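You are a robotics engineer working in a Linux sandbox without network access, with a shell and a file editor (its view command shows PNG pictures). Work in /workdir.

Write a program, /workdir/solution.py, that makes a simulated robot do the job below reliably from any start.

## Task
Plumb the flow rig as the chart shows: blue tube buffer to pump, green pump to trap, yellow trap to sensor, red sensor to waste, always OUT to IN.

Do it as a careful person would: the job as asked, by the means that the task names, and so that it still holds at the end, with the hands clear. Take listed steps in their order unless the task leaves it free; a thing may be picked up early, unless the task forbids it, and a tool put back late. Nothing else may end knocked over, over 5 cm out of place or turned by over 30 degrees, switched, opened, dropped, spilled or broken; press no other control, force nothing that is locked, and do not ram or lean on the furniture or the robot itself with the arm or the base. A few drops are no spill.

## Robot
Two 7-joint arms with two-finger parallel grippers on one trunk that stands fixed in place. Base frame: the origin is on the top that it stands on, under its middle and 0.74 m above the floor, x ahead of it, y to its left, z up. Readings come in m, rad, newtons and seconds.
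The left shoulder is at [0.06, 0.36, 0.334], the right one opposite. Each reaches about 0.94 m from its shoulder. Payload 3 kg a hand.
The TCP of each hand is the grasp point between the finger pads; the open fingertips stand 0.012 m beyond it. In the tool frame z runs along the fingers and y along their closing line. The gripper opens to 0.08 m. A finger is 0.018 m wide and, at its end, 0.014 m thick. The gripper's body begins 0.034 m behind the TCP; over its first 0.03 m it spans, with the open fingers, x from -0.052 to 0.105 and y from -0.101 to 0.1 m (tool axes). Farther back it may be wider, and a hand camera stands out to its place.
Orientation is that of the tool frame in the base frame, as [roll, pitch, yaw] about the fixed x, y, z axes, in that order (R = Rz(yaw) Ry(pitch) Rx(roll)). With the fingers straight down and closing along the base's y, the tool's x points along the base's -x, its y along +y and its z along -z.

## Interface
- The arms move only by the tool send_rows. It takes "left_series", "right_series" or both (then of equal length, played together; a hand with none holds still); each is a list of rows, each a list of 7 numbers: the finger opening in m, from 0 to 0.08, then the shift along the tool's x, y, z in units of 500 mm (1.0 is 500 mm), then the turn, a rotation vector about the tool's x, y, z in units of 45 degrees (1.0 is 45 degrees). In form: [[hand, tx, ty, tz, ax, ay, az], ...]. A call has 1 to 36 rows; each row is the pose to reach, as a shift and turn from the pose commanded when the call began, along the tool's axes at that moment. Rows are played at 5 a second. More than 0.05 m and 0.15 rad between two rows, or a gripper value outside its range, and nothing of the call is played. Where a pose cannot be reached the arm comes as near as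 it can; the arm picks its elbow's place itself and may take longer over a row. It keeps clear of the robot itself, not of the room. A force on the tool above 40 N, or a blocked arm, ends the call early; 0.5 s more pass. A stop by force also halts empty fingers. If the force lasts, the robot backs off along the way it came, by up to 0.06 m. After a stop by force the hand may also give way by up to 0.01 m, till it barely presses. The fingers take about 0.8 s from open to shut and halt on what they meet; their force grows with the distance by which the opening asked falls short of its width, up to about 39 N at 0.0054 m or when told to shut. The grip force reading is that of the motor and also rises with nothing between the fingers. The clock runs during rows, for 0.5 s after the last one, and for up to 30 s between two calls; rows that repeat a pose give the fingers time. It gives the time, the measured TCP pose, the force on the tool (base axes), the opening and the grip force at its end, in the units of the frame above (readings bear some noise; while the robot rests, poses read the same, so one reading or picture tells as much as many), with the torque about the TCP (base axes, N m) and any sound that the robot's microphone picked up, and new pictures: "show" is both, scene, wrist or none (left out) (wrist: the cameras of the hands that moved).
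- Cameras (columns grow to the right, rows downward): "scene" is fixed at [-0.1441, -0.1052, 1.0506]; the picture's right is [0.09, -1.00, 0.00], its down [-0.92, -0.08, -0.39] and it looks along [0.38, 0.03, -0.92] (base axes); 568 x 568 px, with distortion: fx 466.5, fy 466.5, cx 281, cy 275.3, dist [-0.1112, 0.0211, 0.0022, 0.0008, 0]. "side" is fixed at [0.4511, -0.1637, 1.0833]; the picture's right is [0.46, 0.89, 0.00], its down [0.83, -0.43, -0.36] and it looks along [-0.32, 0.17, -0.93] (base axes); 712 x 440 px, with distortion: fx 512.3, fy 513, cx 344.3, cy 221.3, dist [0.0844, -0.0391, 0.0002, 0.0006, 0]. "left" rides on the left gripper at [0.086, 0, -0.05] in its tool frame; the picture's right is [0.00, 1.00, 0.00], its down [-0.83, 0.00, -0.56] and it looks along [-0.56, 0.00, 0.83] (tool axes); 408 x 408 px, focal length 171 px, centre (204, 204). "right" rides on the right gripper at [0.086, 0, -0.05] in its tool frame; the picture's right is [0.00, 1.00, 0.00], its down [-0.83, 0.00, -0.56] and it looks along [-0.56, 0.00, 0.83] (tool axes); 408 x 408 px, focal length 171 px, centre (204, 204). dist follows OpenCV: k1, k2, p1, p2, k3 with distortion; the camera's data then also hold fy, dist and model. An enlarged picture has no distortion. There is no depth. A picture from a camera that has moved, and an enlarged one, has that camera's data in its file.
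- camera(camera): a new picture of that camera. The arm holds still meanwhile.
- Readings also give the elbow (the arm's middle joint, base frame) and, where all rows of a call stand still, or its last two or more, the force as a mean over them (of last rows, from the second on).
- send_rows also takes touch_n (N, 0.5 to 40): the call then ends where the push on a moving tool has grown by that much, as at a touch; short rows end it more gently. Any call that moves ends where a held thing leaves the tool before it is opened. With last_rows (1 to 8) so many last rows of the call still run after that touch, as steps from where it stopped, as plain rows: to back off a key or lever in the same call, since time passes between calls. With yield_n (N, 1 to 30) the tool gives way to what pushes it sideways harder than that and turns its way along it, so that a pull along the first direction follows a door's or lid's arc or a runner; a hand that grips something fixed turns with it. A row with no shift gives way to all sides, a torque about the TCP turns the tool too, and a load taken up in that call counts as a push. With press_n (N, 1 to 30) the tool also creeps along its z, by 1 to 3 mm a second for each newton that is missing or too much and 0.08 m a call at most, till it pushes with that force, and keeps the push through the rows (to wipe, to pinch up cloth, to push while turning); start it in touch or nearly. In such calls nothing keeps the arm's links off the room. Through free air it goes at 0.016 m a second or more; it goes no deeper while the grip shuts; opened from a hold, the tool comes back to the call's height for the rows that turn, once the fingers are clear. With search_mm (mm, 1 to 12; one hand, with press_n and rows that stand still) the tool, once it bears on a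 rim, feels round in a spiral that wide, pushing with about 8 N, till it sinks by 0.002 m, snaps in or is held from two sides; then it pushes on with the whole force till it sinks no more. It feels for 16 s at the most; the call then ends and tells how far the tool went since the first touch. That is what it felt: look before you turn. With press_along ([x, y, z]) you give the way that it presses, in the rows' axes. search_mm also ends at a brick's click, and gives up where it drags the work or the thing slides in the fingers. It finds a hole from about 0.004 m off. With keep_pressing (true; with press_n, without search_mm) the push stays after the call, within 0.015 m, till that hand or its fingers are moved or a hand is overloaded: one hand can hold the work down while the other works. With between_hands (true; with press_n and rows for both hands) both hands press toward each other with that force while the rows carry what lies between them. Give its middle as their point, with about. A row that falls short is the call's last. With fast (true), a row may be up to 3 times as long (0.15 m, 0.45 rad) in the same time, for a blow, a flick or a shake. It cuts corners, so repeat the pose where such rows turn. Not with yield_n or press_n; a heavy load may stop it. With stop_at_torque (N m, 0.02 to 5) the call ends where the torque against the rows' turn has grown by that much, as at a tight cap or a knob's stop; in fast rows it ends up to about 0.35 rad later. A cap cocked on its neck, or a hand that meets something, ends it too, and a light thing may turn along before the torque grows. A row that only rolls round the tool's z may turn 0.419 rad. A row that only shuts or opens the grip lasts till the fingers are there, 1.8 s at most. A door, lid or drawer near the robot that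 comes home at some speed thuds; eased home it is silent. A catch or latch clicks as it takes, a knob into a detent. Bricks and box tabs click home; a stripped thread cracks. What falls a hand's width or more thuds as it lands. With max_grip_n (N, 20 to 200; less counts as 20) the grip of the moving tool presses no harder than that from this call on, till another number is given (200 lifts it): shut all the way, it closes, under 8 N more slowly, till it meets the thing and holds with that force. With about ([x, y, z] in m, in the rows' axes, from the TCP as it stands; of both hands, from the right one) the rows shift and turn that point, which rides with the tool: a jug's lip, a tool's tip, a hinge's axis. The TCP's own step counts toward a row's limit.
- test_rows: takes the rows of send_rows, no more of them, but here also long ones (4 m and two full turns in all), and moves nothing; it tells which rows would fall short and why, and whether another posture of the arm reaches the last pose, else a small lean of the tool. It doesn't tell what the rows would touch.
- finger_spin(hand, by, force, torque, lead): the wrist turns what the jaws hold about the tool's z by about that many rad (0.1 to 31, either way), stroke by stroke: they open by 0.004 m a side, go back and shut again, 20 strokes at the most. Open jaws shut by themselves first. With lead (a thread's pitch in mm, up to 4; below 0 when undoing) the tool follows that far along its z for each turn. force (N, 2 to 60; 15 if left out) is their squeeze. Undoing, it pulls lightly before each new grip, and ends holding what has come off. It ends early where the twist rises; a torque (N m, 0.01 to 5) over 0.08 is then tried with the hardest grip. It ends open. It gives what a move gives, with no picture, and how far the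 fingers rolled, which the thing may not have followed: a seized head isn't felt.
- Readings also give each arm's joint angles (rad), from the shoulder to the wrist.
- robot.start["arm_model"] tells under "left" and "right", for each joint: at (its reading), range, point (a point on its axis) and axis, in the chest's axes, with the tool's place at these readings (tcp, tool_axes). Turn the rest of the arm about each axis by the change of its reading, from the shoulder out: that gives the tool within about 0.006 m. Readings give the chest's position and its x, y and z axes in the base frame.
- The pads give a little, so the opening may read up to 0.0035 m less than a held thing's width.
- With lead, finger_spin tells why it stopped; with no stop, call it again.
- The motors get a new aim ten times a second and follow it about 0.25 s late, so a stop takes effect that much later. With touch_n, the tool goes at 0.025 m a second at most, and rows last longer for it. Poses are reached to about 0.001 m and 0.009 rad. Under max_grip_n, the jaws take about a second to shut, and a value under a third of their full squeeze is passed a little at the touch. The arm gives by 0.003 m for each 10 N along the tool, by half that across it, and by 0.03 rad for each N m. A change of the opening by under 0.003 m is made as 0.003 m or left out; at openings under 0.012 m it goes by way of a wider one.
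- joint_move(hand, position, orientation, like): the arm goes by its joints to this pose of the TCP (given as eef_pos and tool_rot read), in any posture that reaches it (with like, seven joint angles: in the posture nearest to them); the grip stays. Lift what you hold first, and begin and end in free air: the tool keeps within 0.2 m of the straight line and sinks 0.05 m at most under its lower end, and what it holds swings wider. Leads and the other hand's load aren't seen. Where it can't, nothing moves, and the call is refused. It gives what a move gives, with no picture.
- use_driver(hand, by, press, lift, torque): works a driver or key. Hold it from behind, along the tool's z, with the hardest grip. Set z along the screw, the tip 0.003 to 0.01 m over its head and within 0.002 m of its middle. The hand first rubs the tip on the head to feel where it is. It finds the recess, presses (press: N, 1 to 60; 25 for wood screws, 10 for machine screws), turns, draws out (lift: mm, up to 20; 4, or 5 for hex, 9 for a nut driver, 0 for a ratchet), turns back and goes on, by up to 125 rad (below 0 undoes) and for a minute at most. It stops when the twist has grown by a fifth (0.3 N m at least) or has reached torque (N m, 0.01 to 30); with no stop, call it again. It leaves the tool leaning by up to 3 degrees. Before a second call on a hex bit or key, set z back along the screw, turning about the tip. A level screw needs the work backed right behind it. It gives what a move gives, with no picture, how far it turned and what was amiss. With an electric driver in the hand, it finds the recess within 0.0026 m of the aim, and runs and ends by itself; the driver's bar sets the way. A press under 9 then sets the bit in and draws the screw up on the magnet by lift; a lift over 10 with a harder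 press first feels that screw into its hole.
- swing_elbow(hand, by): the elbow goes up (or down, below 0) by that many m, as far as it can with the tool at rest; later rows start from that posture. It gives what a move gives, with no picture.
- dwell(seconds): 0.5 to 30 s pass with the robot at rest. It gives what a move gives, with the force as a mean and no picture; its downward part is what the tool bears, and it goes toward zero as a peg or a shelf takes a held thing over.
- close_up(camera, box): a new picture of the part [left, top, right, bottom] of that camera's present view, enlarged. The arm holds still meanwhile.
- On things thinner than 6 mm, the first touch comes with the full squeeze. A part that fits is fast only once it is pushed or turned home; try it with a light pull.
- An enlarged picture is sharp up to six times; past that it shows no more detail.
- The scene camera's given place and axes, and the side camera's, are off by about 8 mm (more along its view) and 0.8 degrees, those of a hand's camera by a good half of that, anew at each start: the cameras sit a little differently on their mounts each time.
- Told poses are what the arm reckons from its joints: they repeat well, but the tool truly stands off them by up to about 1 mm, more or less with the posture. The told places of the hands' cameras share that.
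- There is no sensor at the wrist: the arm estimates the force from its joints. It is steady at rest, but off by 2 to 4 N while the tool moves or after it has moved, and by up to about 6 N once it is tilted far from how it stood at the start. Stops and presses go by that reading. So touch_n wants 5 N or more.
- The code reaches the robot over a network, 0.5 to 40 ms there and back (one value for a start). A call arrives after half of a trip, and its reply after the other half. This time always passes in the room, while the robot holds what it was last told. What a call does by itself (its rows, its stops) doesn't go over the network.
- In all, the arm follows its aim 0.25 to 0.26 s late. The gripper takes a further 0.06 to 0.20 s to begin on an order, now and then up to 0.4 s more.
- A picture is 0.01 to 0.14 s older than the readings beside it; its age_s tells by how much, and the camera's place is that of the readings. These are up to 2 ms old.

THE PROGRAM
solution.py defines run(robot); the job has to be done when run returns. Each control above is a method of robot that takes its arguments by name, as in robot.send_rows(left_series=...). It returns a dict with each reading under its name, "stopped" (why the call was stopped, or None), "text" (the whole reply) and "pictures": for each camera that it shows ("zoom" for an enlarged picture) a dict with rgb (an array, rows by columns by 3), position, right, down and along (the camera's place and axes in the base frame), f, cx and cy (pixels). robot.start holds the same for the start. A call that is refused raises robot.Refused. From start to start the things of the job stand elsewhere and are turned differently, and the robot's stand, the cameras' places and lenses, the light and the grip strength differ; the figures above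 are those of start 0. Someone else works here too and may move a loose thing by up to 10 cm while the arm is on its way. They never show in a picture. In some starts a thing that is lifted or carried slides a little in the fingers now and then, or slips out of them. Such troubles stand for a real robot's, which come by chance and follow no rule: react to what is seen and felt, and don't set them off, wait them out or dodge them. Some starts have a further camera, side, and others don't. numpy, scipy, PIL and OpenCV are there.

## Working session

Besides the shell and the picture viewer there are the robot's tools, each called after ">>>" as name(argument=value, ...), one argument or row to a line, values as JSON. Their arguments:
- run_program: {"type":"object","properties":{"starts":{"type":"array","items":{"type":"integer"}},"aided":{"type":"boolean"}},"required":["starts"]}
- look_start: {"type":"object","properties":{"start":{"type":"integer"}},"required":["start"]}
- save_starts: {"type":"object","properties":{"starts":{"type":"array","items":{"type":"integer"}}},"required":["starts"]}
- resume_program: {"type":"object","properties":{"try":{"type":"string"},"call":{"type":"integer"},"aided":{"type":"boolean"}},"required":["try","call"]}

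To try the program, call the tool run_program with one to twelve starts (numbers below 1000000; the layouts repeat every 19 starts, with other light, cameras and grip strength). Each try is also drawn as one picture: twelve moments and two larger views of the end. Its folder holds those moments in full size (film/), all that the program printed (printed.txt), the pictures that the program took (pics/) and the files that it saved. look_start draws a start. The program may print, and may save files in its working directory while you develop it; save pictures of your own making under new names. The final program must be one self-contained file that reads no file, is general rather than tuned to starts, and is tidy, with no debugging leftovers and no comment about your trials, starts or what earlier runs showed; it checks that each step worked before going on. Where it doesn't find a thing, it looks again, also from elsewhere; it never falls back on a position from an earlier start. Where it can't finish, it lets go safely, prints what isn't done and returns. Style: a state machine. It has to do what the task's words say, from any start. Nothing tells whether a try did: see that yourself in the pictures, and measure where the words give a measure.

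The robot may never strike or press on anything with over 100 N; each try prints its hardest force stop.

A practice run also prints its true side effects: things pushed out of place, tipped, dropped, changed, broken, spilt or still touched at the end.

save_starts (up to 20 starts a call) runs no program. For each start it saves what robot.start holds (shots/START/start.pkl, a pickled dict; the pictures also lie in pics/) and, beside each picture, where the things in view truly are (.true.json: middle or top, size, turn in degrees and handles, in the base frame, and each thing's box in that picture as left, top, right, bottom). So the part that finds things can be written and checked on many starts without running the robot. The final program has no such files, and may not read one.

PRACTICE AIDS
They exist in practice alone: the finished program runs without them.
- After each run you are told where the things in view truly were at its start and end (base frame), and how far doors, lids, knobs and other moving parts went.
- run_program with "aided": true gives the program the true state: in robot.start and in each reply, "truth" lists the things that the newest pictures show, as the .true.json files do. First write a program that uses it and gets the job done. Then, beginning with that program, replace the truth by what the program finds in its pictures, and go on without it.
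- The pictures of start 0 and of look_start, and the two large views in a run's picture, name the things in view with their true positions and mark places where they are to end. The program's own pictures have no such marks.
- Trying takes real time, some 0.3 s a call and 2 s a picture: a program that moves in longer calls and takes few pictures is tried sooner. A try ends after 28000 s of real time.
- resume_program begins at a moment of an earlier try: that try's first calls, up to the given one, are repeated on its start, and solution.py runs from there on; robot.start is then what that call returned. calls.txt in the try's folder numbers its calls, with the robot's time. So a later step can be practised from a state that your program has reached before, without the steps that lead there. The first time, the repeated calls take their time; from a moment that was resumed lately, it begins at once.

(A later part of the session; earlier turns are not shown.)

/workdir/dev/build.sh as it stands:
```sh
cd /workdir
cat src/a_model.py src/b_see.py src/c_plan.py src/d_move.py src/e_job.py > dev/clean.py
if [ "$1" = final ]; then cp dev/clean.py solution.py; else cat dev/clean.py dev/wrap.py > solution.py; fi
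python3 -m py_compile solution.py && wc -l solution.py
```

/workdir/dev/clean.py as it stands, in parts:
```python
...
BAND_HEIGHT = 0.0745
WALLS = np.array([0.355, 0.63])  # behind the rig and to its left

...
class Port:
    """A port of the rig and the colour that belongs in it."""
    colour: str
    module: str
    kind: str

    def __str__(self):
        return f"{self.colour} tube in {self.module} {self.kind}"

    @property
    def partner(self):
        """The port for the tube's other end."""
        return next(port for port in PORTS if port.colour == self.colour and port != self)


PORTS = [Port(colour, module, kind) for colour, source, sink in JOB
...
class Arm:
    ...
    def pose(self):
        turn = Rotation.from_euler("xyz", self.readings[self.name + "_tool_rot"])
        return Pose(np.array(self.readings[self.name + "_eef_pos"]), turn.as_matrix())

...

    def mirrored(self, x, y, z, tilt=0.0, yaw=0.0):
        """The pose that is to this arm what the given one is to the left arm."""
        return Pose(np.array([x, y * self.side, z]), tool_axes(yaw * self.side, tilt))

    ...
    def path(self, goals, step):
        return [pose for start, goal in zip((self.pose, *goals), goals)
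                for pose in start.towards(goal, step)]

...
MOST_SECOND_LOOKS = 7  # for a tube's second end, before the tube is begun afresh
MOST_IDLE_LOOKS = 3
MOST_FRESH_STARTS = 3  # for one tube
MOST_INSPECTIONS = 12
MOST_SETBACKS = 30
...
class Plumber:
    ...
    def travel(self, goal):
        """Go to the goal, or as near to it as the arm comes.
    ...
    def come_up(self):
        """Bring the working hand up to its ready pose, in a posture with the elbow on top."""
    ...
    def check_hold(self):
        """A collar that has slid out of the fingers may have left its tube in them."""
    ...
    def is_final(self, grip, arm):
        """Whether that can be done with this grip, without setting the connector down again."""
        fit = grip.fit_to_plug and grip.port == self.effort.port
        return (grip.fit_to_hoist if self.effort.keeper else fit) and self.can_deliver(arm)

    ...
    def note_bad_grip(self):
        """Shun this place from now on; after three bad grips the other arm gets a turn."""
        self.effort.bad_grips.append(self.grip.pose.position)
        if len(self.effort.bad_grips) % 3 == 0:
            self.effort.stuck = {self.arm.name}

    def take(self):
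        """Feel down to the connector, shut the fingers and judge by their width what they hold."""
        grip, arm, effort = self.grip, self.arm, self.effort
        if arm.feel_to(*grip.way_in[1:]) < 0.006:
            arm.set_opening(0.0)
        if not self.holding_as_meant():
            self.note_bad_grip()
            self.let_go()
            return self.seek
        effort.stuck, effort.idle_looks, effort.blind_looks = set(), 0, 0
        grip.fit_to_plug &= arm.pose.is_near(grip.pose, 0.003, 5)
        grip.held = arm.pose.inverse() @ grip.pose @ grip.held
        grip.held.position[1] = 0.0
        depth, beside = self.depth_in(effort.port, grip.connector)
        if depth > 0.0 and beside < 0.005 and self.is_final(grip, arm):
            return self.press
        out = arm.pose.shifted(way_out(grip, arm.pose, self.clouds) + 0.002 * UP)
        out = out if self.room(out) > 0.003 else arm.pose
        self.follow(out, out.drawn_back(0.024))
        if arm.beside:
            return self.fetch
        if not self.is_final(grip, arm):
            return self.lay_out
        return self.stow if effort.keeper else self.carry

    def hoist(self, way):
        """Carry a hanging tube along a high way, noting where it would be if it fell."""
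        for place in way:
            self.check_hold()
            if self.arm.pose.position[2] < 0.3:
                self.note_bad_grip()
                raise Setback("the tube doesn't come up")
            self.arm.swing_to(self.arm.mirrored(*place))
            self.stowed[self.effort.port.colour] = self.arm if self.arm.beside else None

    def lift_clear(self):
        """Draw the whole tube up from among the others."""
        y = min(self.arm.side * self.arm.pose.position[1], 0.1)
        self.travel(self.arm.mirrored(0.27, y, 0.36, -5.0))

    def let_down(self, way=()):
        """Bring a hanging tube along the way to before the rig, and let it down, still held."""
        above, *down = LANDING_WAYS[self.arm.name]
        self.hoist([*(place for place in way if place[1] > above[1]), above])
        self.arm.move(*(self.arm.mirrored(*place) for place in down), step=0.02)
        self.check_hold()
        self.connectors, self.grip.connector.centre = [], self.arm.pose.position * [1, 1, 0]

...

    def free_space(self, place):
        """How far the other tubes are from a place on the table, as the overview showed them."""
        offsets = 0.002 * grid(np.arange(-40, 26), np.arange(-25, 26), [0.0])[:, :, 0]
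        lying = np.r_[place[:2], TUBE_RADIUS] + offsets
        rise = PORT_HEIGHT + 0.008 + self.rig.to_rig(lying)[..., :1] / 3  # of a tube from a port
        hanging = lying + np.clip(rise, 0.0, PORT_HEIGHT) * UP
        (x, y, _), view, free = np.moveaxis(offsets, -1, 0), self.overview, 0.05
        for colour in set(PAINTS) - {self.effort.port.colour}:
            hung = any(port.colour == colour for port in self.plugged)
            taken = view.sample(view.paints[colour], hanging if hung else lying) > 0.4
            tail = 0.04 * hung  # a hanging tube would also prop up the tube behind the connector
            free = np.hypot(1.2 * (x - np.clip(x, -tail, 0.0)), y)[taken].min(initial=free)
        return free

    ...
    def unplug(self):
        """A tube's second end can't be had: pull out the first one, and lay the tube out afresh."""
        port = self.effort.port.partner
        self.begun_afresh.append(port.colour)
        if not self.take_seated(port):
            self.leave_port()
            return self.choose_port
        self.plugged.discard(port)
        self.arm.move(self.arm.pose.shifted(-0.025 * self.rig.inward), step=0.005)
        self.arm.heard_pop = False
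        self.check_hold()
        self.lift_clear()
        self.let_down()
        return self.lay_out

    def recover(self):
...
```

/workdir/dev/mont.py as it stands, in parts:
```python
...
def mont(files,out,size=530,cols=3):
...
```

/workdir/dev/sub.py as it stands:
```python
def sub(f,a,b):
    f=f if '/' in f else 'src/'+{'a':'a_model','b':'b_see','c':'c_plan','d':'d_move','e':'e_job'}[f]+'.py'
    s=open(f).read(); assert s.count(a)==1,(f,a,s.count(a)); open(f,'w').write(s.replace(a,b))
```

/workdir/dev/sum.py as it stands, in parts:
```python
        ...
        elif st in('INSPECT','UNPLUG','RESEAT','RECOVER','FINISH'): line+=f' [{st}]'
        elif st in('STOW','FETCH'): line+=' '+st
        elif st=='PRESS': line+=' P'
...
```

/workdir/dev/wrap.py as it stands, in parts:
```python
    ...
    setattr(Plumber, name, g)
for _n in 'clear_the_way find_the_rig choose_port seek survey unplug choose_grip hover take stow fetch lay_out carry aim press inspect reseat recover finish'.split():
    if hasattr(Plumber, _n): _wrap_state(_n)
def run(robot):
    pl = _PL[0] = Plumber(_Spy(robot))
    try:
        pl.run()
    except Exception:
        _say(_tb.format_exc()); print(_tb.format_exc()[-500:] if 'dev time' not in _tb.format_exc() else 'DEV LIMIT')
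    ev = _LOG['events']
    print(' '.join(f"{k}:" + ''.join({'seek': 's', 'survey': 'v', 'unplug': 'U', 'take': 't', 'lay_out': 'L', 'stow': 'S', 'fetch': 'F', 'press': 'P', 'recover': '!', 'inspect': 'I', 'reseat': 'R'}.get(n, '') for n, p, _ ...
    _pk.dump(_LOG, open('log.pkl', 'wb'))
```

```bash
cd /workdir && ls runs/060_start3009/pics | grep png | tr '\n' ' ' | cut -c1-3000; cat dev/mont.py; awk '$2>600 && ($4=="camera"||$4=="joint_move")' runs/060_start3009/calls.txt | tr '\n' ';'
```

```text
000_left.png 000_right.png 000_scene.png 000_side.png 009_left.png 012_zoom.png 016_zoom.png 019_zoom.png 022_zoom.png 030_right.png 033_zoom.png 037_zoom.png 040_zoom.png 043_zoom.png 047_right.png 050_zoom.png 053_zoom.png 057_zoom.png 062_zoom.png 089_left.png 092_zoom.png 095_zoom.png 099_zoom.png 104_zoom.png 129_left.png 137_zoom.png 140_zoom.png 144_zoom.png 149_zoom.png 155_zoom.png 171_right.png 174_zoom.png 177_zoom.png 180_zoom.png 185_zoom.png 194_zoom.png 209_right.png 216_zoom.png 219_zoom.png 223_zoom.png 227_zoom.png 248_left.png 255_zoom.png 258_zoom.png 261_zoom.png 266_zoom.png 275_zoom.png 286_right.png 289_zoom.png 292_zoom.png 295_zoom.png 305_zoom.png 314_zoom.png 328_right.png 335_zoom.png 338_zoom.png 341_zoom.png 346_zoom.png 360_zoom.png 371_right.png 378_zoom.png 381_zoom.png 384_zoom.png 389_zoom.png 397_zoom.png 411_left.png 418_zoom.png 421_zoom.png 424_zoom.png 428_zoom.png 452_zoom.png 455_zoom.png 458_zoom.png 462_zoom.png 478_zoom.png 481_zoom.png 484_zoom.png 488_zoom.png 504_left.png 507_zoom.png 510_zoom.png 513_zoom.png 518_zoom.png 533_left.png 538_zoom.png 541_zoom.png 544_zoom.png 549_zoom.png 564_left.png 569_zoom.png 572_zoom.png 575_zoom.png 592_zoom.png 596_left.png 602_zoom.png 605_zoom.png 608_zoom.png 612_zoom.png 628_left.png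 631_zoom.png 634_zoom.png 637_zoom.png 641_zoom.png 657_left.png 660_zoom.png 663_zoom.png 666_zoom.png 670_zoom.png 686_left.png 691_zoom.png 694_zoom.png 697_zoom.png 701_zoom.png 717_left.png 722_zoom.png 725_zoom.png 728_zoom.png 732_zoom.png 748_left.png 753_zoom.png 756_zoom.png 759_zoom.png 763_zoom.png 778_left.png 783_zoom.png 786_zoom.png 789_zoom.png 794_zoom.png 809_left.png 814_zoom.png 817_zoom.png 820_zoom.png 824_zoom.png 840_left.png 843_zoom.png 846_zoom.png 849_zoom.png 853_zoom.png 862_zoom.png 876_left.png 879_zoom.png 882_zoom.png 885_zoom.png 888_left.png 895_zoom.png 898_zoom.png 901_zoom.png 905_zoom.png 924_right.png 931_zoom.png 934_zoom.png 937_zoom.png 941_zoom.png 949_zoom.png 960_zoom.png 963_zoom.png 966_zoom.png 
import sys,glob,cv2,numpy as np
def mont(files,out,size=530,cols=3):
    a=[]
    for x in files:
        im=cv2.imread(x) if isinstance(x,str) else x
        s=size/max(im.shape[:2]); im=cv2.resize(im,None,fx=s,fy=s,interpolation=cv2.INTER_CUBIC if s>1 else cv2.INTER_AREA)
        c=np.zeros((size,size,3),np.uint8); c[:im.shape[0],:im.shape[1]]=im[:size,:size]
        if isinstance(x,str): cv2.putText(c,x.split('/')[-1][:-4],(4,16),0,0.55,(0,0,255),2)
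        a.append(c)
    while len(a)%cols: a.append(a[0]*0)
    cv2.imwrite(out,np.vstack([np.hstack(a[i:i+cols]) for i in range(0,len(a),cols)]))
if __name__=='__main__':
    size,cols=int(sys.argv[1]),int(sys.argv[2])
    mont(sys.argv[3:],'v/a.png',size,cols)
455 704.9 s camera;483 744.6 s camera;513 788.9 s camera;544 823.6 s camera;547 829.9 s joint_move;575 873.6 s camera;603 915.9 s camera;631 960.9 s camera;661 1005.7 s camera;691 1051.4 s camera;721 1098.2 s camera;751 1143.2 s camera;781 1187.1 s camera;813 1251.0 s joint_move;816 1252.5 s camera;828 1265.4 s camera;831 1270.1 s joint_move;832 1273.1 s joint_move;860 1327.5 s joint_move;863 1329.0 s camera;866 1333.0 s joint_move;867 1335.4 s joint_move;907 1382.1 s joint_move;
```

```bash
cd /workdir && python3 - <<'E'
import sys; sys.path.insert(0,'dev')
from mont import mont
import cv2
ims=[]
for n in (455,481,510,541,572,605,634,663,694,725,756,786,817,846,882,898):
    im=cv2.imread(f'runs/060_start3009/pics/{n}_zoom.png')[::-1,::-1].copy(); cv2.putText(im,str(n),(4,24),0,0.9,(0,0,255),2); ims.append(im)
mont(ims,'v/a.png',330,4)
E
```

```text
(no output)
```

View /workdir/v/a.png

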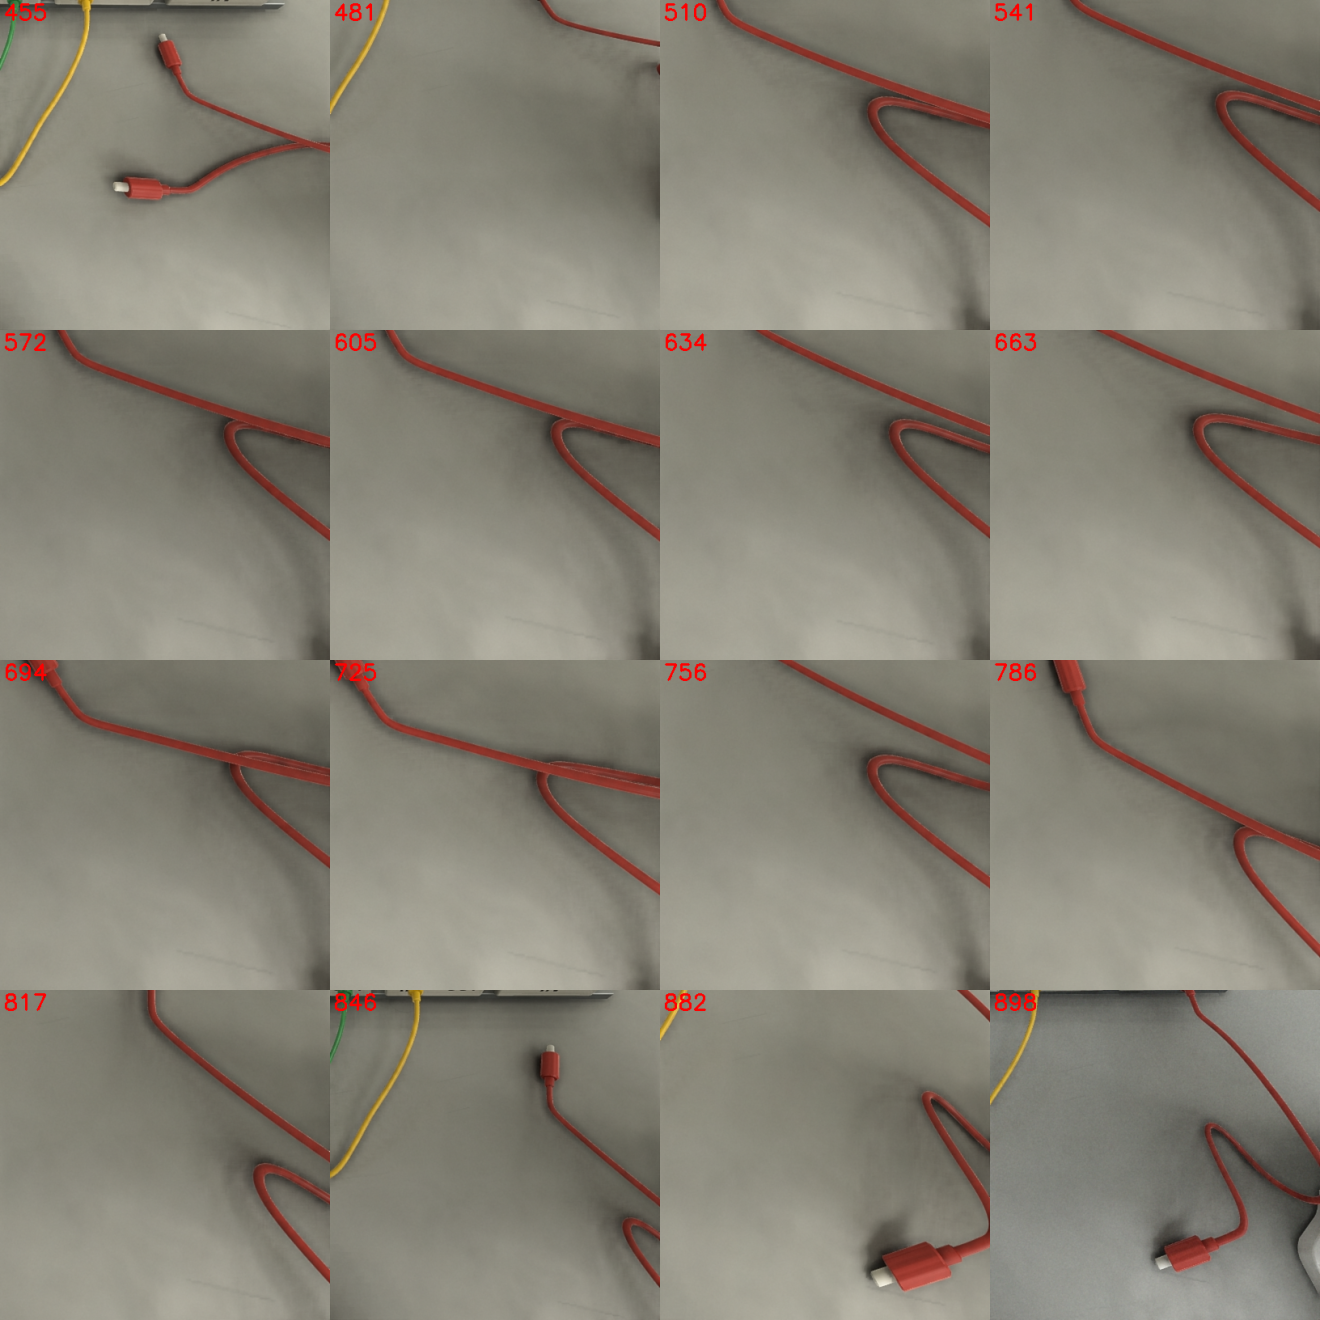

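```bash
cd /workdir && cat dev/sub.py && python3 - <<'E'
exec(open('dev/sub.py').read())
sub('a', "WALLS = np.array([0.355, 0.63])  # behind the rig and to its left", "WALLS = np.array([0.34, 0.61])  # behind the rig and to its left, with a margin")
sub('d', '''    def mirrored(self, x''', '''    @property
    def flipped(self):
        """Whether the upper arm has gone so far round that the shoulder leans the other way."""
        return abs(self.readings[self.name + "_joint angles"][2]) > 1.5

    def mirrored(self, x''')
sub('e', '''MOST_IDLE_LOOKS = 3
''', '''MOST_IDLE_LOOKS = 3
MOST_LAY_OUTS = 3  # of a loose tube, before it is lifted out whole
''')
sub('e', '''        if not self.is_final(grip, arm):
            return self.lay_out
        return self.stow if effort.keeper else self.carry
''', '''        if self.is_final(grip, arm):
            return self.stow if effort.keeper else self.carry
        tangled = self.loose and not effort.keeper and len(effort.used_spots) >= MOST_LAY_OUTS
        return self.lift_out if tangled and grip.facing else self.lay_out
''')
sub('e', '''            if self.arm.pose.position[2] < 0.3:
                self.note_bad_grip()''', '''            if self.arm.pose.position[2] < 0.27:
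                self.note_bad_grip()''')
sub('e', '''        self.travel(self.arm.mirrored(0.27, y, 0.36, -5.0))
''', '''        self.travel(self.arm.mirrored(0.27, y, 0.36, -5.0))
        if self.arm.flipped or self.arm.pose.position[2] < 0.27:
            self.come_up()
''')
sub('e', '''    def free_space(self, place):''', '''    def lift_out(self):
        """Lift the whole tube off the table and let it down again, with its twists hung out."""
        self.grip.port, self.effort.used_spots = self.effort.port, []
        self.check_hold()
        self.lift_clear()
        self.let_down()
        return self.lay_out

    def free_space(self, place):''')
sub('e', '''        self.arm.heard_pop = False
        self.check_hold()
        self.lift_clear()
        self.let_down()
        return self.lay_out
''', '''        self.arm.heard_pop = False
        return self.lift_out
''')
E
sed -i "s/take stow fetch lay_out/take stow fetch lift_out lay_out/; s/'unplug': 'U',/'unplug': 'U', 'lift_out': 'H',/" dev/wrap.py
sed -i "s/elif st in('STOW','FETCH')/elif st in('STOW','FETCH','LIFT_OUT')/" dev/sum.py
sh dev/build.sh; awk 'length>100' dev/clean.py; cat dev/x_drop.py; python3 -c "print([s for s in range(2145,2300) if s%19 in (18,9,7,11)])"
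```

```text
def sub(f,a,b):
    f=f if '/' in f else 'src/'+{'a':'a_model','b':'b_see','c':'c_plan','d':'d_move','e':'e_job'}[f]+'.py'
    s=open(f).read(); assert s.count(a)==1,(f,a,s.count(a)); open(f,'w').write(s.replace(a,b))
2024 solution.py

_R = np.random.default_rng()
_PLAN = [(_R.choice(['stow', 'fetch']), _R.choice(['yellow', 'red']), _R.uniform(0.0, 3.6))]
_hoist = Plumber.hoist
def _hoist2(self, way):
    for plan in _PLAN:
        state, colour, u = plan
        if self._state == state and self.effort.port.colour == colour:
            _PLAN.remove(plan)
            k = int(u); a, b = (np.array((*HOIST_WAY[i], 0)[:5], float) for i in (k, k + 1))
            mid = tuple(a + (u - k) * (b - a))
            first = list(HOIST_WAY[:k + 1]) if state == 'stow' else list(HOIST_WAY[k + 1:-1][::-1])
            _hoist(self, first)
            self.arm.swing_to(self.arm.mirrored(*mid))
            self.arm.set_opening(0.025); self.robot.dwell(seconds=1.5) if 0 else None
            r = self.robot.camera(camera='scene')
            print('DROP', state, colour, np.round(mid, 2), [np.round(t['centre'], 2).tolist() for t in r.get('truth', []) if t['name'].startswith(colour)])
            raise Setback('injected drop')
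    return _hoist(self, way)
Plumber.hoist = _hoist2
[2146, 2154, 2156, 2158, 2165, 2173, 2175, 2177, 2184, 2192, 2194, 2196, 2203, 2211, 2213, 2215, 2222, 2230, 2232, 2234, 2241, 2249, 2251, 2253, 2260, 2268, 2270, 2272, 2279, 2287, 2289, 2291, 2298]
```

>>> run_program(
  starts=[3001,2146,2165,2184,2137,2156,2175,2154,2173,2158,2177,2144],
  aided=true,
)

```text
start 3001: the program ran to its end; ended at 975 s after 641 calls; force stops 0; side effects: none; picture: runs/062_start3001/film.png
truly, at the start (base frame, m): yellow tube middle [0.019, 0.139, 0.003]; yellow connector middle [0.117, 0.181, 0.007], turned -80.0 degrees; yellow connector middle [0.125, 0.132, 0.007], turned -80.0 degrees; red tube middle [0.145, 0.04, 0.003]; red connector middle [0.222, 0.113, 0.007], turned -60.0 degrees; red connector middle [0.247, 0.07, 0.007], turned -60.0 degrees; blue tube middle [0.076, -0.116, 0.004]; blue connector middle [0.146, -0.036, 0.006], turned -55.0 degrees; blue connector middle [0.175, -0.077, 0.007], turned -55.0 degrees; green tube middle [0.107, -0.163, 0.004]; green connector middle [0.207, -0.201, 0.007], turned -124.0 degrees; green connector middle [0.179, -0.242, 0.007], turned -124.0 degrees; plumbing chart middle [0.517, -0.01, 0.133], turned -93.0 degrees
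truly, at the end (base frame, m): yellow tube middle [0.176, 0.002, 0.026]; yellow connector middle [0.269, 0.086, 0.047], turned -90.0 degrees; yellow connector middle [0.269, -0.086, 0.047], turned -90.0 degrees; red tube middle [0.171, -0.181, 0.022]; red connector middle [0.269, -0.138, 0.047], turned -91.0 degrees; red connector middle [0.269, -0.224, 0.047], turned -89.0 degrees; blue tube middle [0.18, 0.122, 0.024]; blue connector middle [0.269, 0.224, 0.047], turned -89.0 degrees; blue connector middle [0.269, 0.026, 0.046], turned -90.0 degrees; green tube middle [0.177, 0.062, 0.025]; green connector middle [0.269, 0.138, 0.047], turned -90.0 degrees; green connector middle [0.269, -0.026, 0.047], turned -89.0 degrees
All four tubes are plugged in.
0:svtLvtP 1:svtLsvtPR 2:svtP 3:svtLsvtLsvtLsvtHLsvtP 4:svtSsvtFP 5:svtP 6:svtLsvtPI 7:svtSsvtFPRI

start 2146: the program ran to its end; ended at 847 s after 579 calls; force stops 0; side effects: none; picture: runs/062_start2146/film.png
truly, at the start (base frame, m): yellow tube middle [0.019, 0.139, 0.003]; yellow connector middle [0.117, 0.181, 0.007], turned -80.0 degrees; yellow connector middle [0.125, 0.132, 0.007], turned -80.0 degrees; red tube middle [0.145, 0.04, 0.003]; red connector middle [0.222, 0.113, 0.007], turned -60.0 degrees; red connector middle [0.247, 0.07, 0.007], turned -60.0 degrees; blue tube middle [0.076, -0.116, 0.004]; blue connector middle [0.146, -0.036, 0.006], turned -55.0 degrees; blue connector middle [0.175, -0.077, 0.007], turned -55.0 degrees; green tube middle [0.107, -0.163, 0.004]; green connector middle [0.207, -0.201, 0.007], turned -124.0 degrees; green connector middle [0.179, -0.242, 0.007], turned -124.0 degrees; plumbing chart middle [0.517, -0.01, 0.133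], turned -93.0 degrees
truly, at the end (base frame, m): yellow tube middle [0.176, 0.003, 0.024]; yellow connector middle [0.269, 0.086, 0.047], turned -90.0 degrees; yellow connector middle [0.269, -0.086, 0.047], turned -90.0 degrees; red tube middle [0.172, -0.184, 0.021]; red connector middle [0.269, -0.138, 0.047], turned -90.0 degrees; red connector middle [0.269, -0.224, 0.047], turned -90.0 degrees; blue tube middle [0.181, 0.13, 0.024]; blue connector middle [0.269, 0.224, 0.047], turned -90.0 degrees; blue connector middle [0.269, 0.026, 0.047], turned -91.0 degrees; green tube middle [0.205, 0.074, 0.033]; green connector middle [0.269, -0.026, 0.047], turned -90.0 degrees; green connector middle [0.269, 0.138, 0.047], turned -91.0 degrees
All four tubes are plugged in.
0:svtLvtP 1:svtP 2:svtLsvtP 3:svtLsvtLsvtLsvtP 4:svtSsvtFP 5:svtP 6:svtLsvtPI 7:svtSsvtFP

start 2165: the program ran to its end; ended at 946 s after 633 calls; force stops 0; side effects: none; picture: runs/062_start2165/film.png
truly, at the start (base frame, m): yellow tube middle [0.019, 0.139, 0.003]; yellow connector middle [0.117, 0.181, 0.007], turned -80.0 degrees; yellow connector middle [0.125, 0.132, 0.007], turned -80.0 degrees; red tube middle [0.145, 0.04, 0.003]; red connector middle [0.222, 0.113, 0.007], turned -60.0 degrees; red connector middle [0.247, 0.07, 0.007], turned -60.0 degrees; blue tube middle [0.076, -0.116, 0.004]; blue connector middle [0.146, -0.036, 0.006], turned -55.0 degrees; blue connector middle [0.175, -0.077, 0.007], turned -55.0 degrees; green tube middle [0.107, -0.163, 0.004]; green connector middle [0.207, -0.201, 0.007], turned -124.0 degrees; green connector middle [0.179, -0.242, 0.007], turned -124.0 degrees; plumbing chart middle [0.517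, -0.01, 0.133], turned -93.0 degrees
truly, at the end (base frame, m): yellow tube middle [0.176, 0.002, 0.025]; yellow connector middle [0.269, 0.086, 0.047], turned -90.0 degrees; yellow connector middle [0.269, -0.086, 0.047], turned -91.0 degrees; red tube middle [0.171, -0.184, 0.022]; red connector middle [0.269, -0.138, 0.047], turned -90.0 degrees; red connector middle [0.269, -0.224, 0.047], turned -90.0 degrees; blue tube middle [0.184, 0.105, 0.026]; blue connector middle [0.268, 0.223, 0.047], turned -86.0 degrees; blue connector middle [0.268, 0.026, 0.046], turned -89.0 degrees; green tube middle [0.188, 0.057, 0.027]; green connector middle [0.269, -0.026, 0.047], turned -90.0 degrees; green connector middle [0.269, 0.138, 0.047], turned -89.0 degrees
lay_out: the tube is caught
lay_out: the tube is caught
All four tubes are plugged in.
0:svtLvtP 1:svtLsvtPR 2:svtsvtL!svtL!svtP 3:svtP 4:svtSsvtFP 5:svtP 6:svtLsvtPIRI 7:svtSsvtFLsvtP

start 2184: the program ran to its end; ended at 1000 s after 775 calls; force stops 0; side effects: none; picture: runs/062_start2184/film.png
truly, at the start (base frame, m): yellow tube middle [0.019, 0.139, 0.003]; yellow connector middle [0.117, 0.181, 0.007], turned -80.0 degrees; yellow connector middle [0.125, 0.132, 0.007], turned -80.0 degrees; red tube middle [0.145, 0.04, 0.003]; red connector middle [0.222, 0.113, 0.007], turned -60.0 degrees; red connector middle [0.247, 0.07, 0.007], turned -60.0 degrees; blue tube middle [0.076, -0.116, 0.004]; blue connector middle [0.146, -0.036, 0.006], turned -55.0 degrees; blue connector middle [0.175, -0.077, 0.007], turned -55.0 degrees; green tube middle [0.107, -0.163, 0.004]; green connector middle [0.207, -0.201, 0.007], turned -124.0 degrees; green connector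 middle [0.179, -0.242, 0.007], turned -124.0 degrees; plumbing chart middle [0.517, -0.01, 0.133], turned -93.0 degrees
truly, at the end (base frame, m): yellow tube middle [0.174, -0.004, 0.035]; yellow connector middle [0.269, 0.086, 0.047], turned -89.0 degrees; yellow connector middle [0.269, -0.086, 0.047], turned -90.0 degrees; red tube middle [0.171, -0.179, 0.022]; red connector middle [0.269, -0.138, 0.047], turned -92.0 degrees; red connector middle [0.269, -0.224, 0.047], turned -91.0 degrees; blue tube middle [0.18, 0.12, 0.028]; blue connector middle [0.269, 0.224, 0.047], turned -89.0 degrees; blue connector middle [0.269, 0.026, 0.047], turned -90.0 degrees; green tube middle [0.185, 0.071, 0.032]; green connector middle [0.269, -0.026, 0.047], turned -90.0 degrees; green connector middle [0.269, 0.138, 0.047], turned -90.0 degrees
All four tubes are plugged in.
0:svtLvtP 1:svtLsvtP 2:svtLsvtLsvsvtP 3:svtLsvtLvtLsvtHLsvtP 4:svtSsvtFP 5:svtP 6:svtPI 7:svtSsvtFP

start 2137: the program ran to its end; ended at 893 s after 593 calls; force stops 1, the hardest at 40 N; side effects: none; picture: runs/062_start2137/film.png
truly, at the start (base frame, m): yellow tube middle [0.021, 0.147, 0.005]; yellow connector middle [0.126, 0.165, 0.007], turned -95.0 degrees; yellow connector middle [0.124, 0.117, 0.007], turned -92.0 degrees; red tube middle [0.106, 0.124, 0.003]; red connector middle [0.203, 0.08, 0.007], turned -128.0 degrees; red connector middle [0.172, 0.04, 0.007], turned -128.0 degrees; blue tube middle [0.121, -0.099, 0.003]; blue connector middle [0.195, -0.022, 0.007], turned -57.0 degrees; blue connector middle [0.222, -0.064, 0.007], turned -57.0 degrees; green tube middle [0.078, -0.202, 0.003]; green connector middle [0.185, -0.195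, 0.007], turned -100.0 degrees; green connector middle [0.176, -0.244, 0.007], turned -100.0 degrees; plumbing chart middle [0.522, -0.015, 0.133], turned -89.0 degrees
truly, at the end (base frame, m): yellow tube middle [0.176, 0.002, 0.024]; yellow connector middle [0.269, 0.086, 0.047], turned -90.0 degrees; yellow connector middle [0.269, -0.086, 0.047], turned -90.0 degrees; red tube middle [0.171, -0.186, 0.023]; red connector middle [0.269, -0.138, 0.047], turned -90.0 degrees; red connector middle [0.269, -0.224, 0.047], turned -90.0 degrees; blue tube middle [0.18, 0.126, 0.024]; blue connector middle [0.269, 0.224, 0.047], turned -90.0 degrees; blue connector middle [0.269, 0.026, 0.047], turned -91.0 degrees; green tube middle [0.175, 0.056, 0.025]; green connector middle [0.269, 0.138, 0.047], turned -90.0 degrees; green connector middle [0.269, -0.026, 0.046], turned -89.0 degrees
stow: it found no way there; nothing moved
All four tubes are plugged in.
0:svtPLsvtP 1:svtP 2:svtPRI 3:svtLsvtP 4:svtSsvtFP 5:svtP 6:svtPI 7:svtS!svtSsvsvtsvtFLsvtP

start 2156: the program ran to its end; ended at 670 s after 438 calls; force stops 0; side effects: none; picture: runs/062_start2156/film.png
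truly, at the start (base frame, m): yellow tube middle [0.021, 0.147, 0.005]; yellow connector middle [0.126, 0.165, 0.007], turned -95.0 degrees; yellow connector middle [0.124, 0.117, 0.007], turned -92.0 degrees; red tube middle [0.106, 0.124, 0.003]; red connector middle [0.203, 0.08, 0.007], turned -128.0 degrees; red connector middle [0.172, 0.04, 0.007], turned -128.0 degrees; blue tube middle [0.121, -0.099, 0.003]; blue connector middle [0.195, -0.022, 0.007], turned -57.0 degrees; blue connector middle [0.222, -0.064, 0.007], turned -57.0 degrees; green tube middle [0.078, -0.202, 0.003]; green connector middle [0.185, -0.195, 0.007], turned -100.0 degrees; green connector middle [0.176, -0.244, 0.007], turned -100.0 degrees; plumbing chart middle [0.522, -0.015, 0.133], turned -89.0 degrees
truly, at the end (base frame, m): yellow tube middle [0.176, 0.003, 0.025]; yellow connector middle [0.269, 0.086, 0.047], turned -89.0 degrees; yellow connector middle [0.269, -0.086, 0.047], turned -90.0 degrees; red tube middle [0.171, -0.185, 0.022]; red connector middle [0.269, -0.138, 0.047], turned -90.0 degrees; red connector middle [0.269, -0.224, 0.047], turned -90.0 degrees; blue tube middle [0.18, 0.125, 0.024]; blue connector middle [0.269, 0.224, 0.047], turned -90.0 degrees; blue connector middle [0.269, 0.026, 0.047], turned -90.0 degrees; green tube middle [0.175, 0.056, 0.025]; green connector middle [0.269, 0.138, 0.047], turned -90.0 degrees; green connector middle [0.269, -0.026, 0.047], turned -90.0 degrees
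All four tubes are plugged in.
0:svtP 1:svtP 2:svtP 3:svtLsvtP 4:svtSsvtFP 5:svtP 6:svtPI 7:svtSsvtFP

start 2175: the program ran to its end; ended at 722 s after 470 calls; force stops 0; side effects: none; picture: runs/062_start2175/film.png
truly, at the start (base frame, m): yellow tube middle [0.021, 0.147, 0.005]; yellow connector middle [0.126, 0.165, 0.007], turned -95.0 degrees; yellow connector middle [0.124, 0.117, 0.007], turned -92.0 degrees; red tube middle [0.106, 0.124, 0.003]; red connector middle [0.203, 0.08, 0.007], turned -128.0 degrees; red connector middle [0.172, 0.04, 0.007], turned -128.0 degrees; blue tube middle [0.121, -0.099, 0.003]; blue connector middle [0.195, -0.022, 0.007], turned -57.0 degrees; blue connector middle [0.222, -0.064, 0.007], turned -57.0 degrees; green tube middle [0.078, -0.202, 0.003]; green connector middle [0.185, -0.195, 0.007], turned -100.0 degrees; green connector middle [0.176, -0.244, 0.007], turned -100.0 degrees; plumbing chart middle [0.522, -0.015, 0.133], turned -89.0 degrees
truly, at the end (base frame, m): yellow tube middle [0.177, 0.004, 0.023]; yellow connector middle [0.269, 0.086, 0.047], turned -89.0 degrees; yellow connector middle [0.269, -0.086, 0.047], turned -91.0 degrees; red tube middle [0.171, -0.183, 0.022]; red connector middle [0.269, -0.138, 0.047], turned -90.0 degrees; red connector middle [0.269, -0.224, 0.047], turned -90.0 degrees; blue tube middle [0.18, 0.124, 0.024]; blue connector middle [0.269, 0.224, 0.047], turned -90.0 degrees; blue connector middle [0.269, 0.026, 0.047], turned -89.0 degrees; green tube middle [0.175, 0.056, 0.025]; green connector middle [0.269, 0.138, 0.047], turned -90.0 degrees; green connector middle [0.269, -0.026, 0.047], turned -90.0 degrees
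All four tubes are plugged in.
0:svtP 1:svtP 2:svtP 3:svtLsvtP 4:svtSsvtFP 5:svtP 6:svtLsvtPI 7:svtSsvtFP

start 2154: the program ran to its end; ended at 785 s after 521 calls; force stops 0; side effects: none; picture: runs/062_start2154/film.png
truly, at the start (base frame, m): yellow tube middle [0.083, 0.178, 0.003]; yellow connector middle [0.189, 0.176, 0.007], turned -105.0 degrees; yellow connector middle [0.177, 0.128, 0.007], turned -105.0 degrees; red tube middle [0.061, 0.094, 0.003]; red connector middle [0.167, 0.081, 0.007], turned -110.0 degrees; red connector middle [0.149, 0.035, 0.007], turned -111.0 degrees; blue tube middle [0.135, 0.02, 0.003]; blue connector middle [0.239, 0.041, 0.007], turned -92.0 degrees; blue connector middle [0.237, -0.009, 0.007], turned -92.0 degrees; green tube middle [0.131, -0.12, 0.003]; green connector middle [0.228, -0.165, 0.007], turned -128.0 degrees; green connector middle [0.197, -0.204, 0.007], turned -128.0 degrees; plumbing chart middle [0.513, 0.035, 0.133], turned -92.0 degrees
truly, at the end (base frame, m): yellow tube middle [0.176, 0.001, 0.026]; yellow connector middle [0.269, 0.086, 0.047], turned -90.0 degrees; yellow connector middle [0.269, -0.086, 0.047], turned -90.0 degrees; red tube middle [0.184, -0.211, 0.035]; red connector middle [0.269, -0.138, 0.047], turned 91.0 degrees; red connector middle [0.269, -0.224, 0.047], turned 89.0 degrees; blue tube middle [0.18, 0.124, 0.024]; blue connector middle [0.269, 0.224, 0.047], turned -90.0 degrees; blue connector middle [0.269, 0.026, 0.047], turned -90.0 degrees; green tube middle [0.175, 0.056, 0.025]; green connector middle [0.269, 0.138, 0.047], turned -90.0 degrees; green connector middle [0.269, -0.026, 0.047], turned -90.0 degrees
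All four tubes are plugged in.
0:svtP 1:svtP 2:svtP 3:svtLsvtP 4:svtSsvtFP 5:svtP 6:svtLvtPI 7:svtSsvtFLvsvsvtP

start 2173: the program ran to its end; ended at 748 s after 498 calls; force stops 0; side effects: none; picture: runs/062_start2173/film.png
truly, at the start (base frame, m): yellow tube middle [0.083, 0.178, 0.003]; yellow connector middle [0.189, 0.176, 0.007], turned -105.0 degrees; yellow connector middle [0.177, 0.128, 0.007], turned -105.0 degrees; red tube middle [0.061, 0.094, 0.003]; red connector middle [0.167, 0.081, 0.007], turned -110.0 degrees; red connector middle [0.149, 0.035, 0.007], turned -111.0 degrees; blue tube middle [0.135, 0.02, 0.003]; blue connector middle [0.239, 0.041, 0.007], turned -92.0 degrees; blue connector middle [0.237, -0.009, 0.007], turned -92.0 degrees; green tube middle [0.131, -0.12, 0.003]; green connector middle [0.228, -0.165, 0.007], turned -128.0 degrees; green connector middle [0.197, -0.204, 0.007], turned -128.0 degrees; plumbing chart middle [0.513, 0.035, 0.133], turned -92.0 degrees
truly, at the end (base frame, m): yellow tube middle [0.176, 0.003, 0.026]; yellow connector middle [0.269, 0.086, 0.047], turned -90.0 degrees; yellow connector middle [0.269, -0.086, 0.047], turned -90.0 degrees; red tube middle [0.171, -0.187, 0.021]; red connector middle [0.269, -0.138, 0.047], turned -90.0 degrees; red connector middle [0.269, -0.224, 0.047], turned -91.0 degrees; blue tube middle [0.18, 0.125, 0.024]; blue connector middle [0.269, 0.224, 0.047], turned -90.0 degrees; blue connector middle [0.268, 0.026, 0.047], turned -90.0 degrees; green tube middle [0.175, 0.056, 0.025]; green connector middle [0.269, 0.138, 0.047], turned -90.0 degrees; green connector middle [0.269, -0.026, 0.047], turned -90.0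 degrees
All four tubes are plugged in.
0:svtP 1:svtP 2:svtP 3:svtLsvtP 4:svtSsvtFP 5:svtP 6:svtLsvtPI 7:svtSsvtFLvtP

start 2158: the program ran to its end; ended at 1118 s after 799 calls; force stops 0; side effects: none; picture: runs/062_start2158/film.png
truly, at the start (base frame, m): yellow tube middle [0.096, 0.152, 0.005]; yellow connector middle [0.165, 0.233, 0.007], turned -54.0 degrees; yellow connector middle [0.194, 0.194, 0.007], turned -53.0 degrees; red tube middle [0.105, 0.141, 0.005]; red connector middle [0.204, 0.102, 0.007], turned -126.0 degrees; red connector middle [0.174, 0.059, 0.007], turned -125.0 degrees; blue tube middle [0.058, -0.087, 0.004]; blue connector middle [0.14, -0.018, 0.007], turned -63.0 degrees; blue connector middle [0.162, -0.063, 0.007], turned -63.0 degrees; green tube middle [0.14, -0.117, 0.003]; green connector middle [0.246, -0.13, 0.007], turned -110.0 degrees; green connector middle [0.229, -0.177, 0.007], turned -110.0 degrees; plumbing chart middle [0.508, -0.004, 0.133], turned -91.0 degrees
truly, at the end (base frame, m): yellow tube middle [0.18, 0.001, 0.023]; yellow connector middle [0.269, 0.086, 0.047], turned -89.0 degrees; yellow connector middle [0.269, -0.086, 0.047], turned -90.0 degrees; red tube middle [0.178, -0.202, 0.034]; red connector middle [0.269, -0.138, 0.047], turned -85.0 degrees; red connector middle [0.269, -0.224, 0.047], turned -91.0 degrees; blue tube middle [0.18, 0.125, 0.025]; blue connector middle [0.269, 0.224, 0.047], turned -90.0 degrees; blue connector middle [0.269, 0.026, 0.047], turned -90.0 degrees; green tube middle [0.175, 0.057, 0.025]; green connector middle [0.269, 0.138, 0.047], turned -90.0 degrees; green connector middle [0.269, -0.026, 0.047], turned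 -91.0 degrees
hover: the hand doesn't get over the connector
lay_out: the tube is caught
All four tubes are plugged in.
0:svtLvtP 1:svtP 2:svtP 3:svtLsvtP 4:svtSsvtFP 5:svtP 6:svsv!svtL!ssvtLvtLvtPI 7:svsvsvssvsvsvsvsvsvsvtFLsvtLsvtLsvtPUHLvtP

start 2177: the program ran to its end; ended at 1141 s after 823 calls; force stops 0; side effects: none; picture: runs/062_start2177/film.png
truly, at the start (base frame, m): yellow tube middle [0.096, 0.152, 0.005]; yellow connector middle [0.165, 0.233, 0.007], turned -54.0 degrees; yellow connector middle [0.194, 0.194, 0.007], turned -53.0 degrees; red tube middle [0.105, 0.141, 0.005]; red connector middle [0.204, 0.102, 0.007], turned -126.0 degrees; red connector middle [0.174, 0.059, 0.007], turned -125.0 degrees; blue tube middle [0.058, -0.087, 0.004]; blue connector middle [0.14, -0.018, 0.007], turned -63.0 degrees; blue connector middle [0.162, -0.063, 0.007], turned -63.0 degrees; green tube middle [0.14, -0.117, 0.003]; green connector middle [0.246, -0.13, 0.007], turned -110.0 degrees; green connector middle [0.229, -0.177, 0.007], turned -110.0 degrees; plumbing chart middle [0.508, -0.004, 0.133], turned -91.0 degrees
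truly, at the end (base frame, m): yellow tube middle [0.224, -0.016, 0.055]; yellow connector middle [0.269, -0.086, 0.047], turned -89.0 degrees; yellow connector middle [0.269, 0.086, 0.047], turned -87.0 degrees; red tube middle [0.234, -0.124, 0.059]; red connector middle [0.269, -0.138, 0.047], turned -90.0 degrees; red connector middle [0.268, -0.224, 0.048], turned -92.0 degrees; blue tube middle [0.18, 0.126, 0.025]; blue connector middle [0.269, 0.224, 0.047], turned -89.0 degrees; blue connector middle [0.269, 0.026, 0.047], turned -90.0 degrees; green tube middle [0.183, 0.082, 0.029]; green connector middle [0.269, 0.138, 0.047], turned -90.0 degrees; green connector middle [0.268, -0.025, 0.047], turned -93.0 degrees
All four tubes are plugged in.
0:svtLvtP 1:svtP 2:svtP 3:svtLsvtP 4:svtSsvtFP 5:svtLsvtLsvtLsvtPP 6:svtLsvsvtLsvtLsvtLsvtLsvtPIRI 7:svsvsvssvtLsvtP

start 2144: the program ran to its end; ended at 1274 s after 865 calls; force stops 1, the hardest at 40 N; side effects: none; picture: runs/062_start2144/film.png
truly, at the start (base frame, m): yellow tube middle [0.077, 0.197, 0.004]; yellow connector middle [0.174, 0.243, 0.007], turned -77.0 degrees; yellow connector middle [0.181, 0.2, 0.007], turned -75.0 degrees; red tube middle [0.144, 0.163, 0.003]; red connector middle [0.25, 0.175, 0.007], turned -96.0 degrees; red connector middle [0.244, 0.126, 0.007], turned -97.0 degrees; blue tube middle [0.117, 0.069, 0.003]; blue connector middle [0.223, 0.057, 0.007], turned -110.0 degrees; blue connector middle [0.206, 0.01, 0.007], turned -110.0 degrees; green tube middle [0.137, -0.192, 0.003]; green connector middle [0.243, -0.196, 0.007], turned -106.0 degrees; green connector middle [0.23, -0.244, 0.007], turned -106.0 degrees; plumbing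 chart middle [0.517, 0.011, 0.133], turned -86.0 degrees
truly, at the end (base frame, m): yellow tube middle [0.212, 0.0, 0.042]; yellow connector middle [0.269, -0.086, 0.047], turned -92.0 degrees; yellow connector middle [0.268, 0.085, 0.047], turned 95.0 degrees; red tube middle [0.171, -0.184, 0.023]; red connector middle [0.269, -0.138, 0.047], turned -90.0 degrees; red connector middle [0.269, -0.224, 0.047], turned -89.0 degrees; blue tube middle [0.18, 0.126, 0.024]; blue connector middle [0.269, 0.224, 0.047], turned -90.0 degrees; blue connector middle [0.269, 0.026, 0.046], turned -90.0 degrees; green tube middle [0.175, 0.057, 0.024]; green connector middle [0.269, 0.138, 0.047], turned -89.0 degrees; green connector middle [0.269, -0.026, 0.047], turned -90.0 degrees
lay_out: the tube is caught
hover: the hand doesn't get over the connector
seek: the hand doesn't come up
All four tubes are plugged in.
0:svtP 1:svtP 2:svtP 3:svtLsvtP 4:svtSsvtFLsvtsvtLsvtLsvtHLsvtL!svsvtsv!svtLsvtHLsvtP 5:s!svtLvtP 6:svtLsvtPI 7:svtSsvtFP
```

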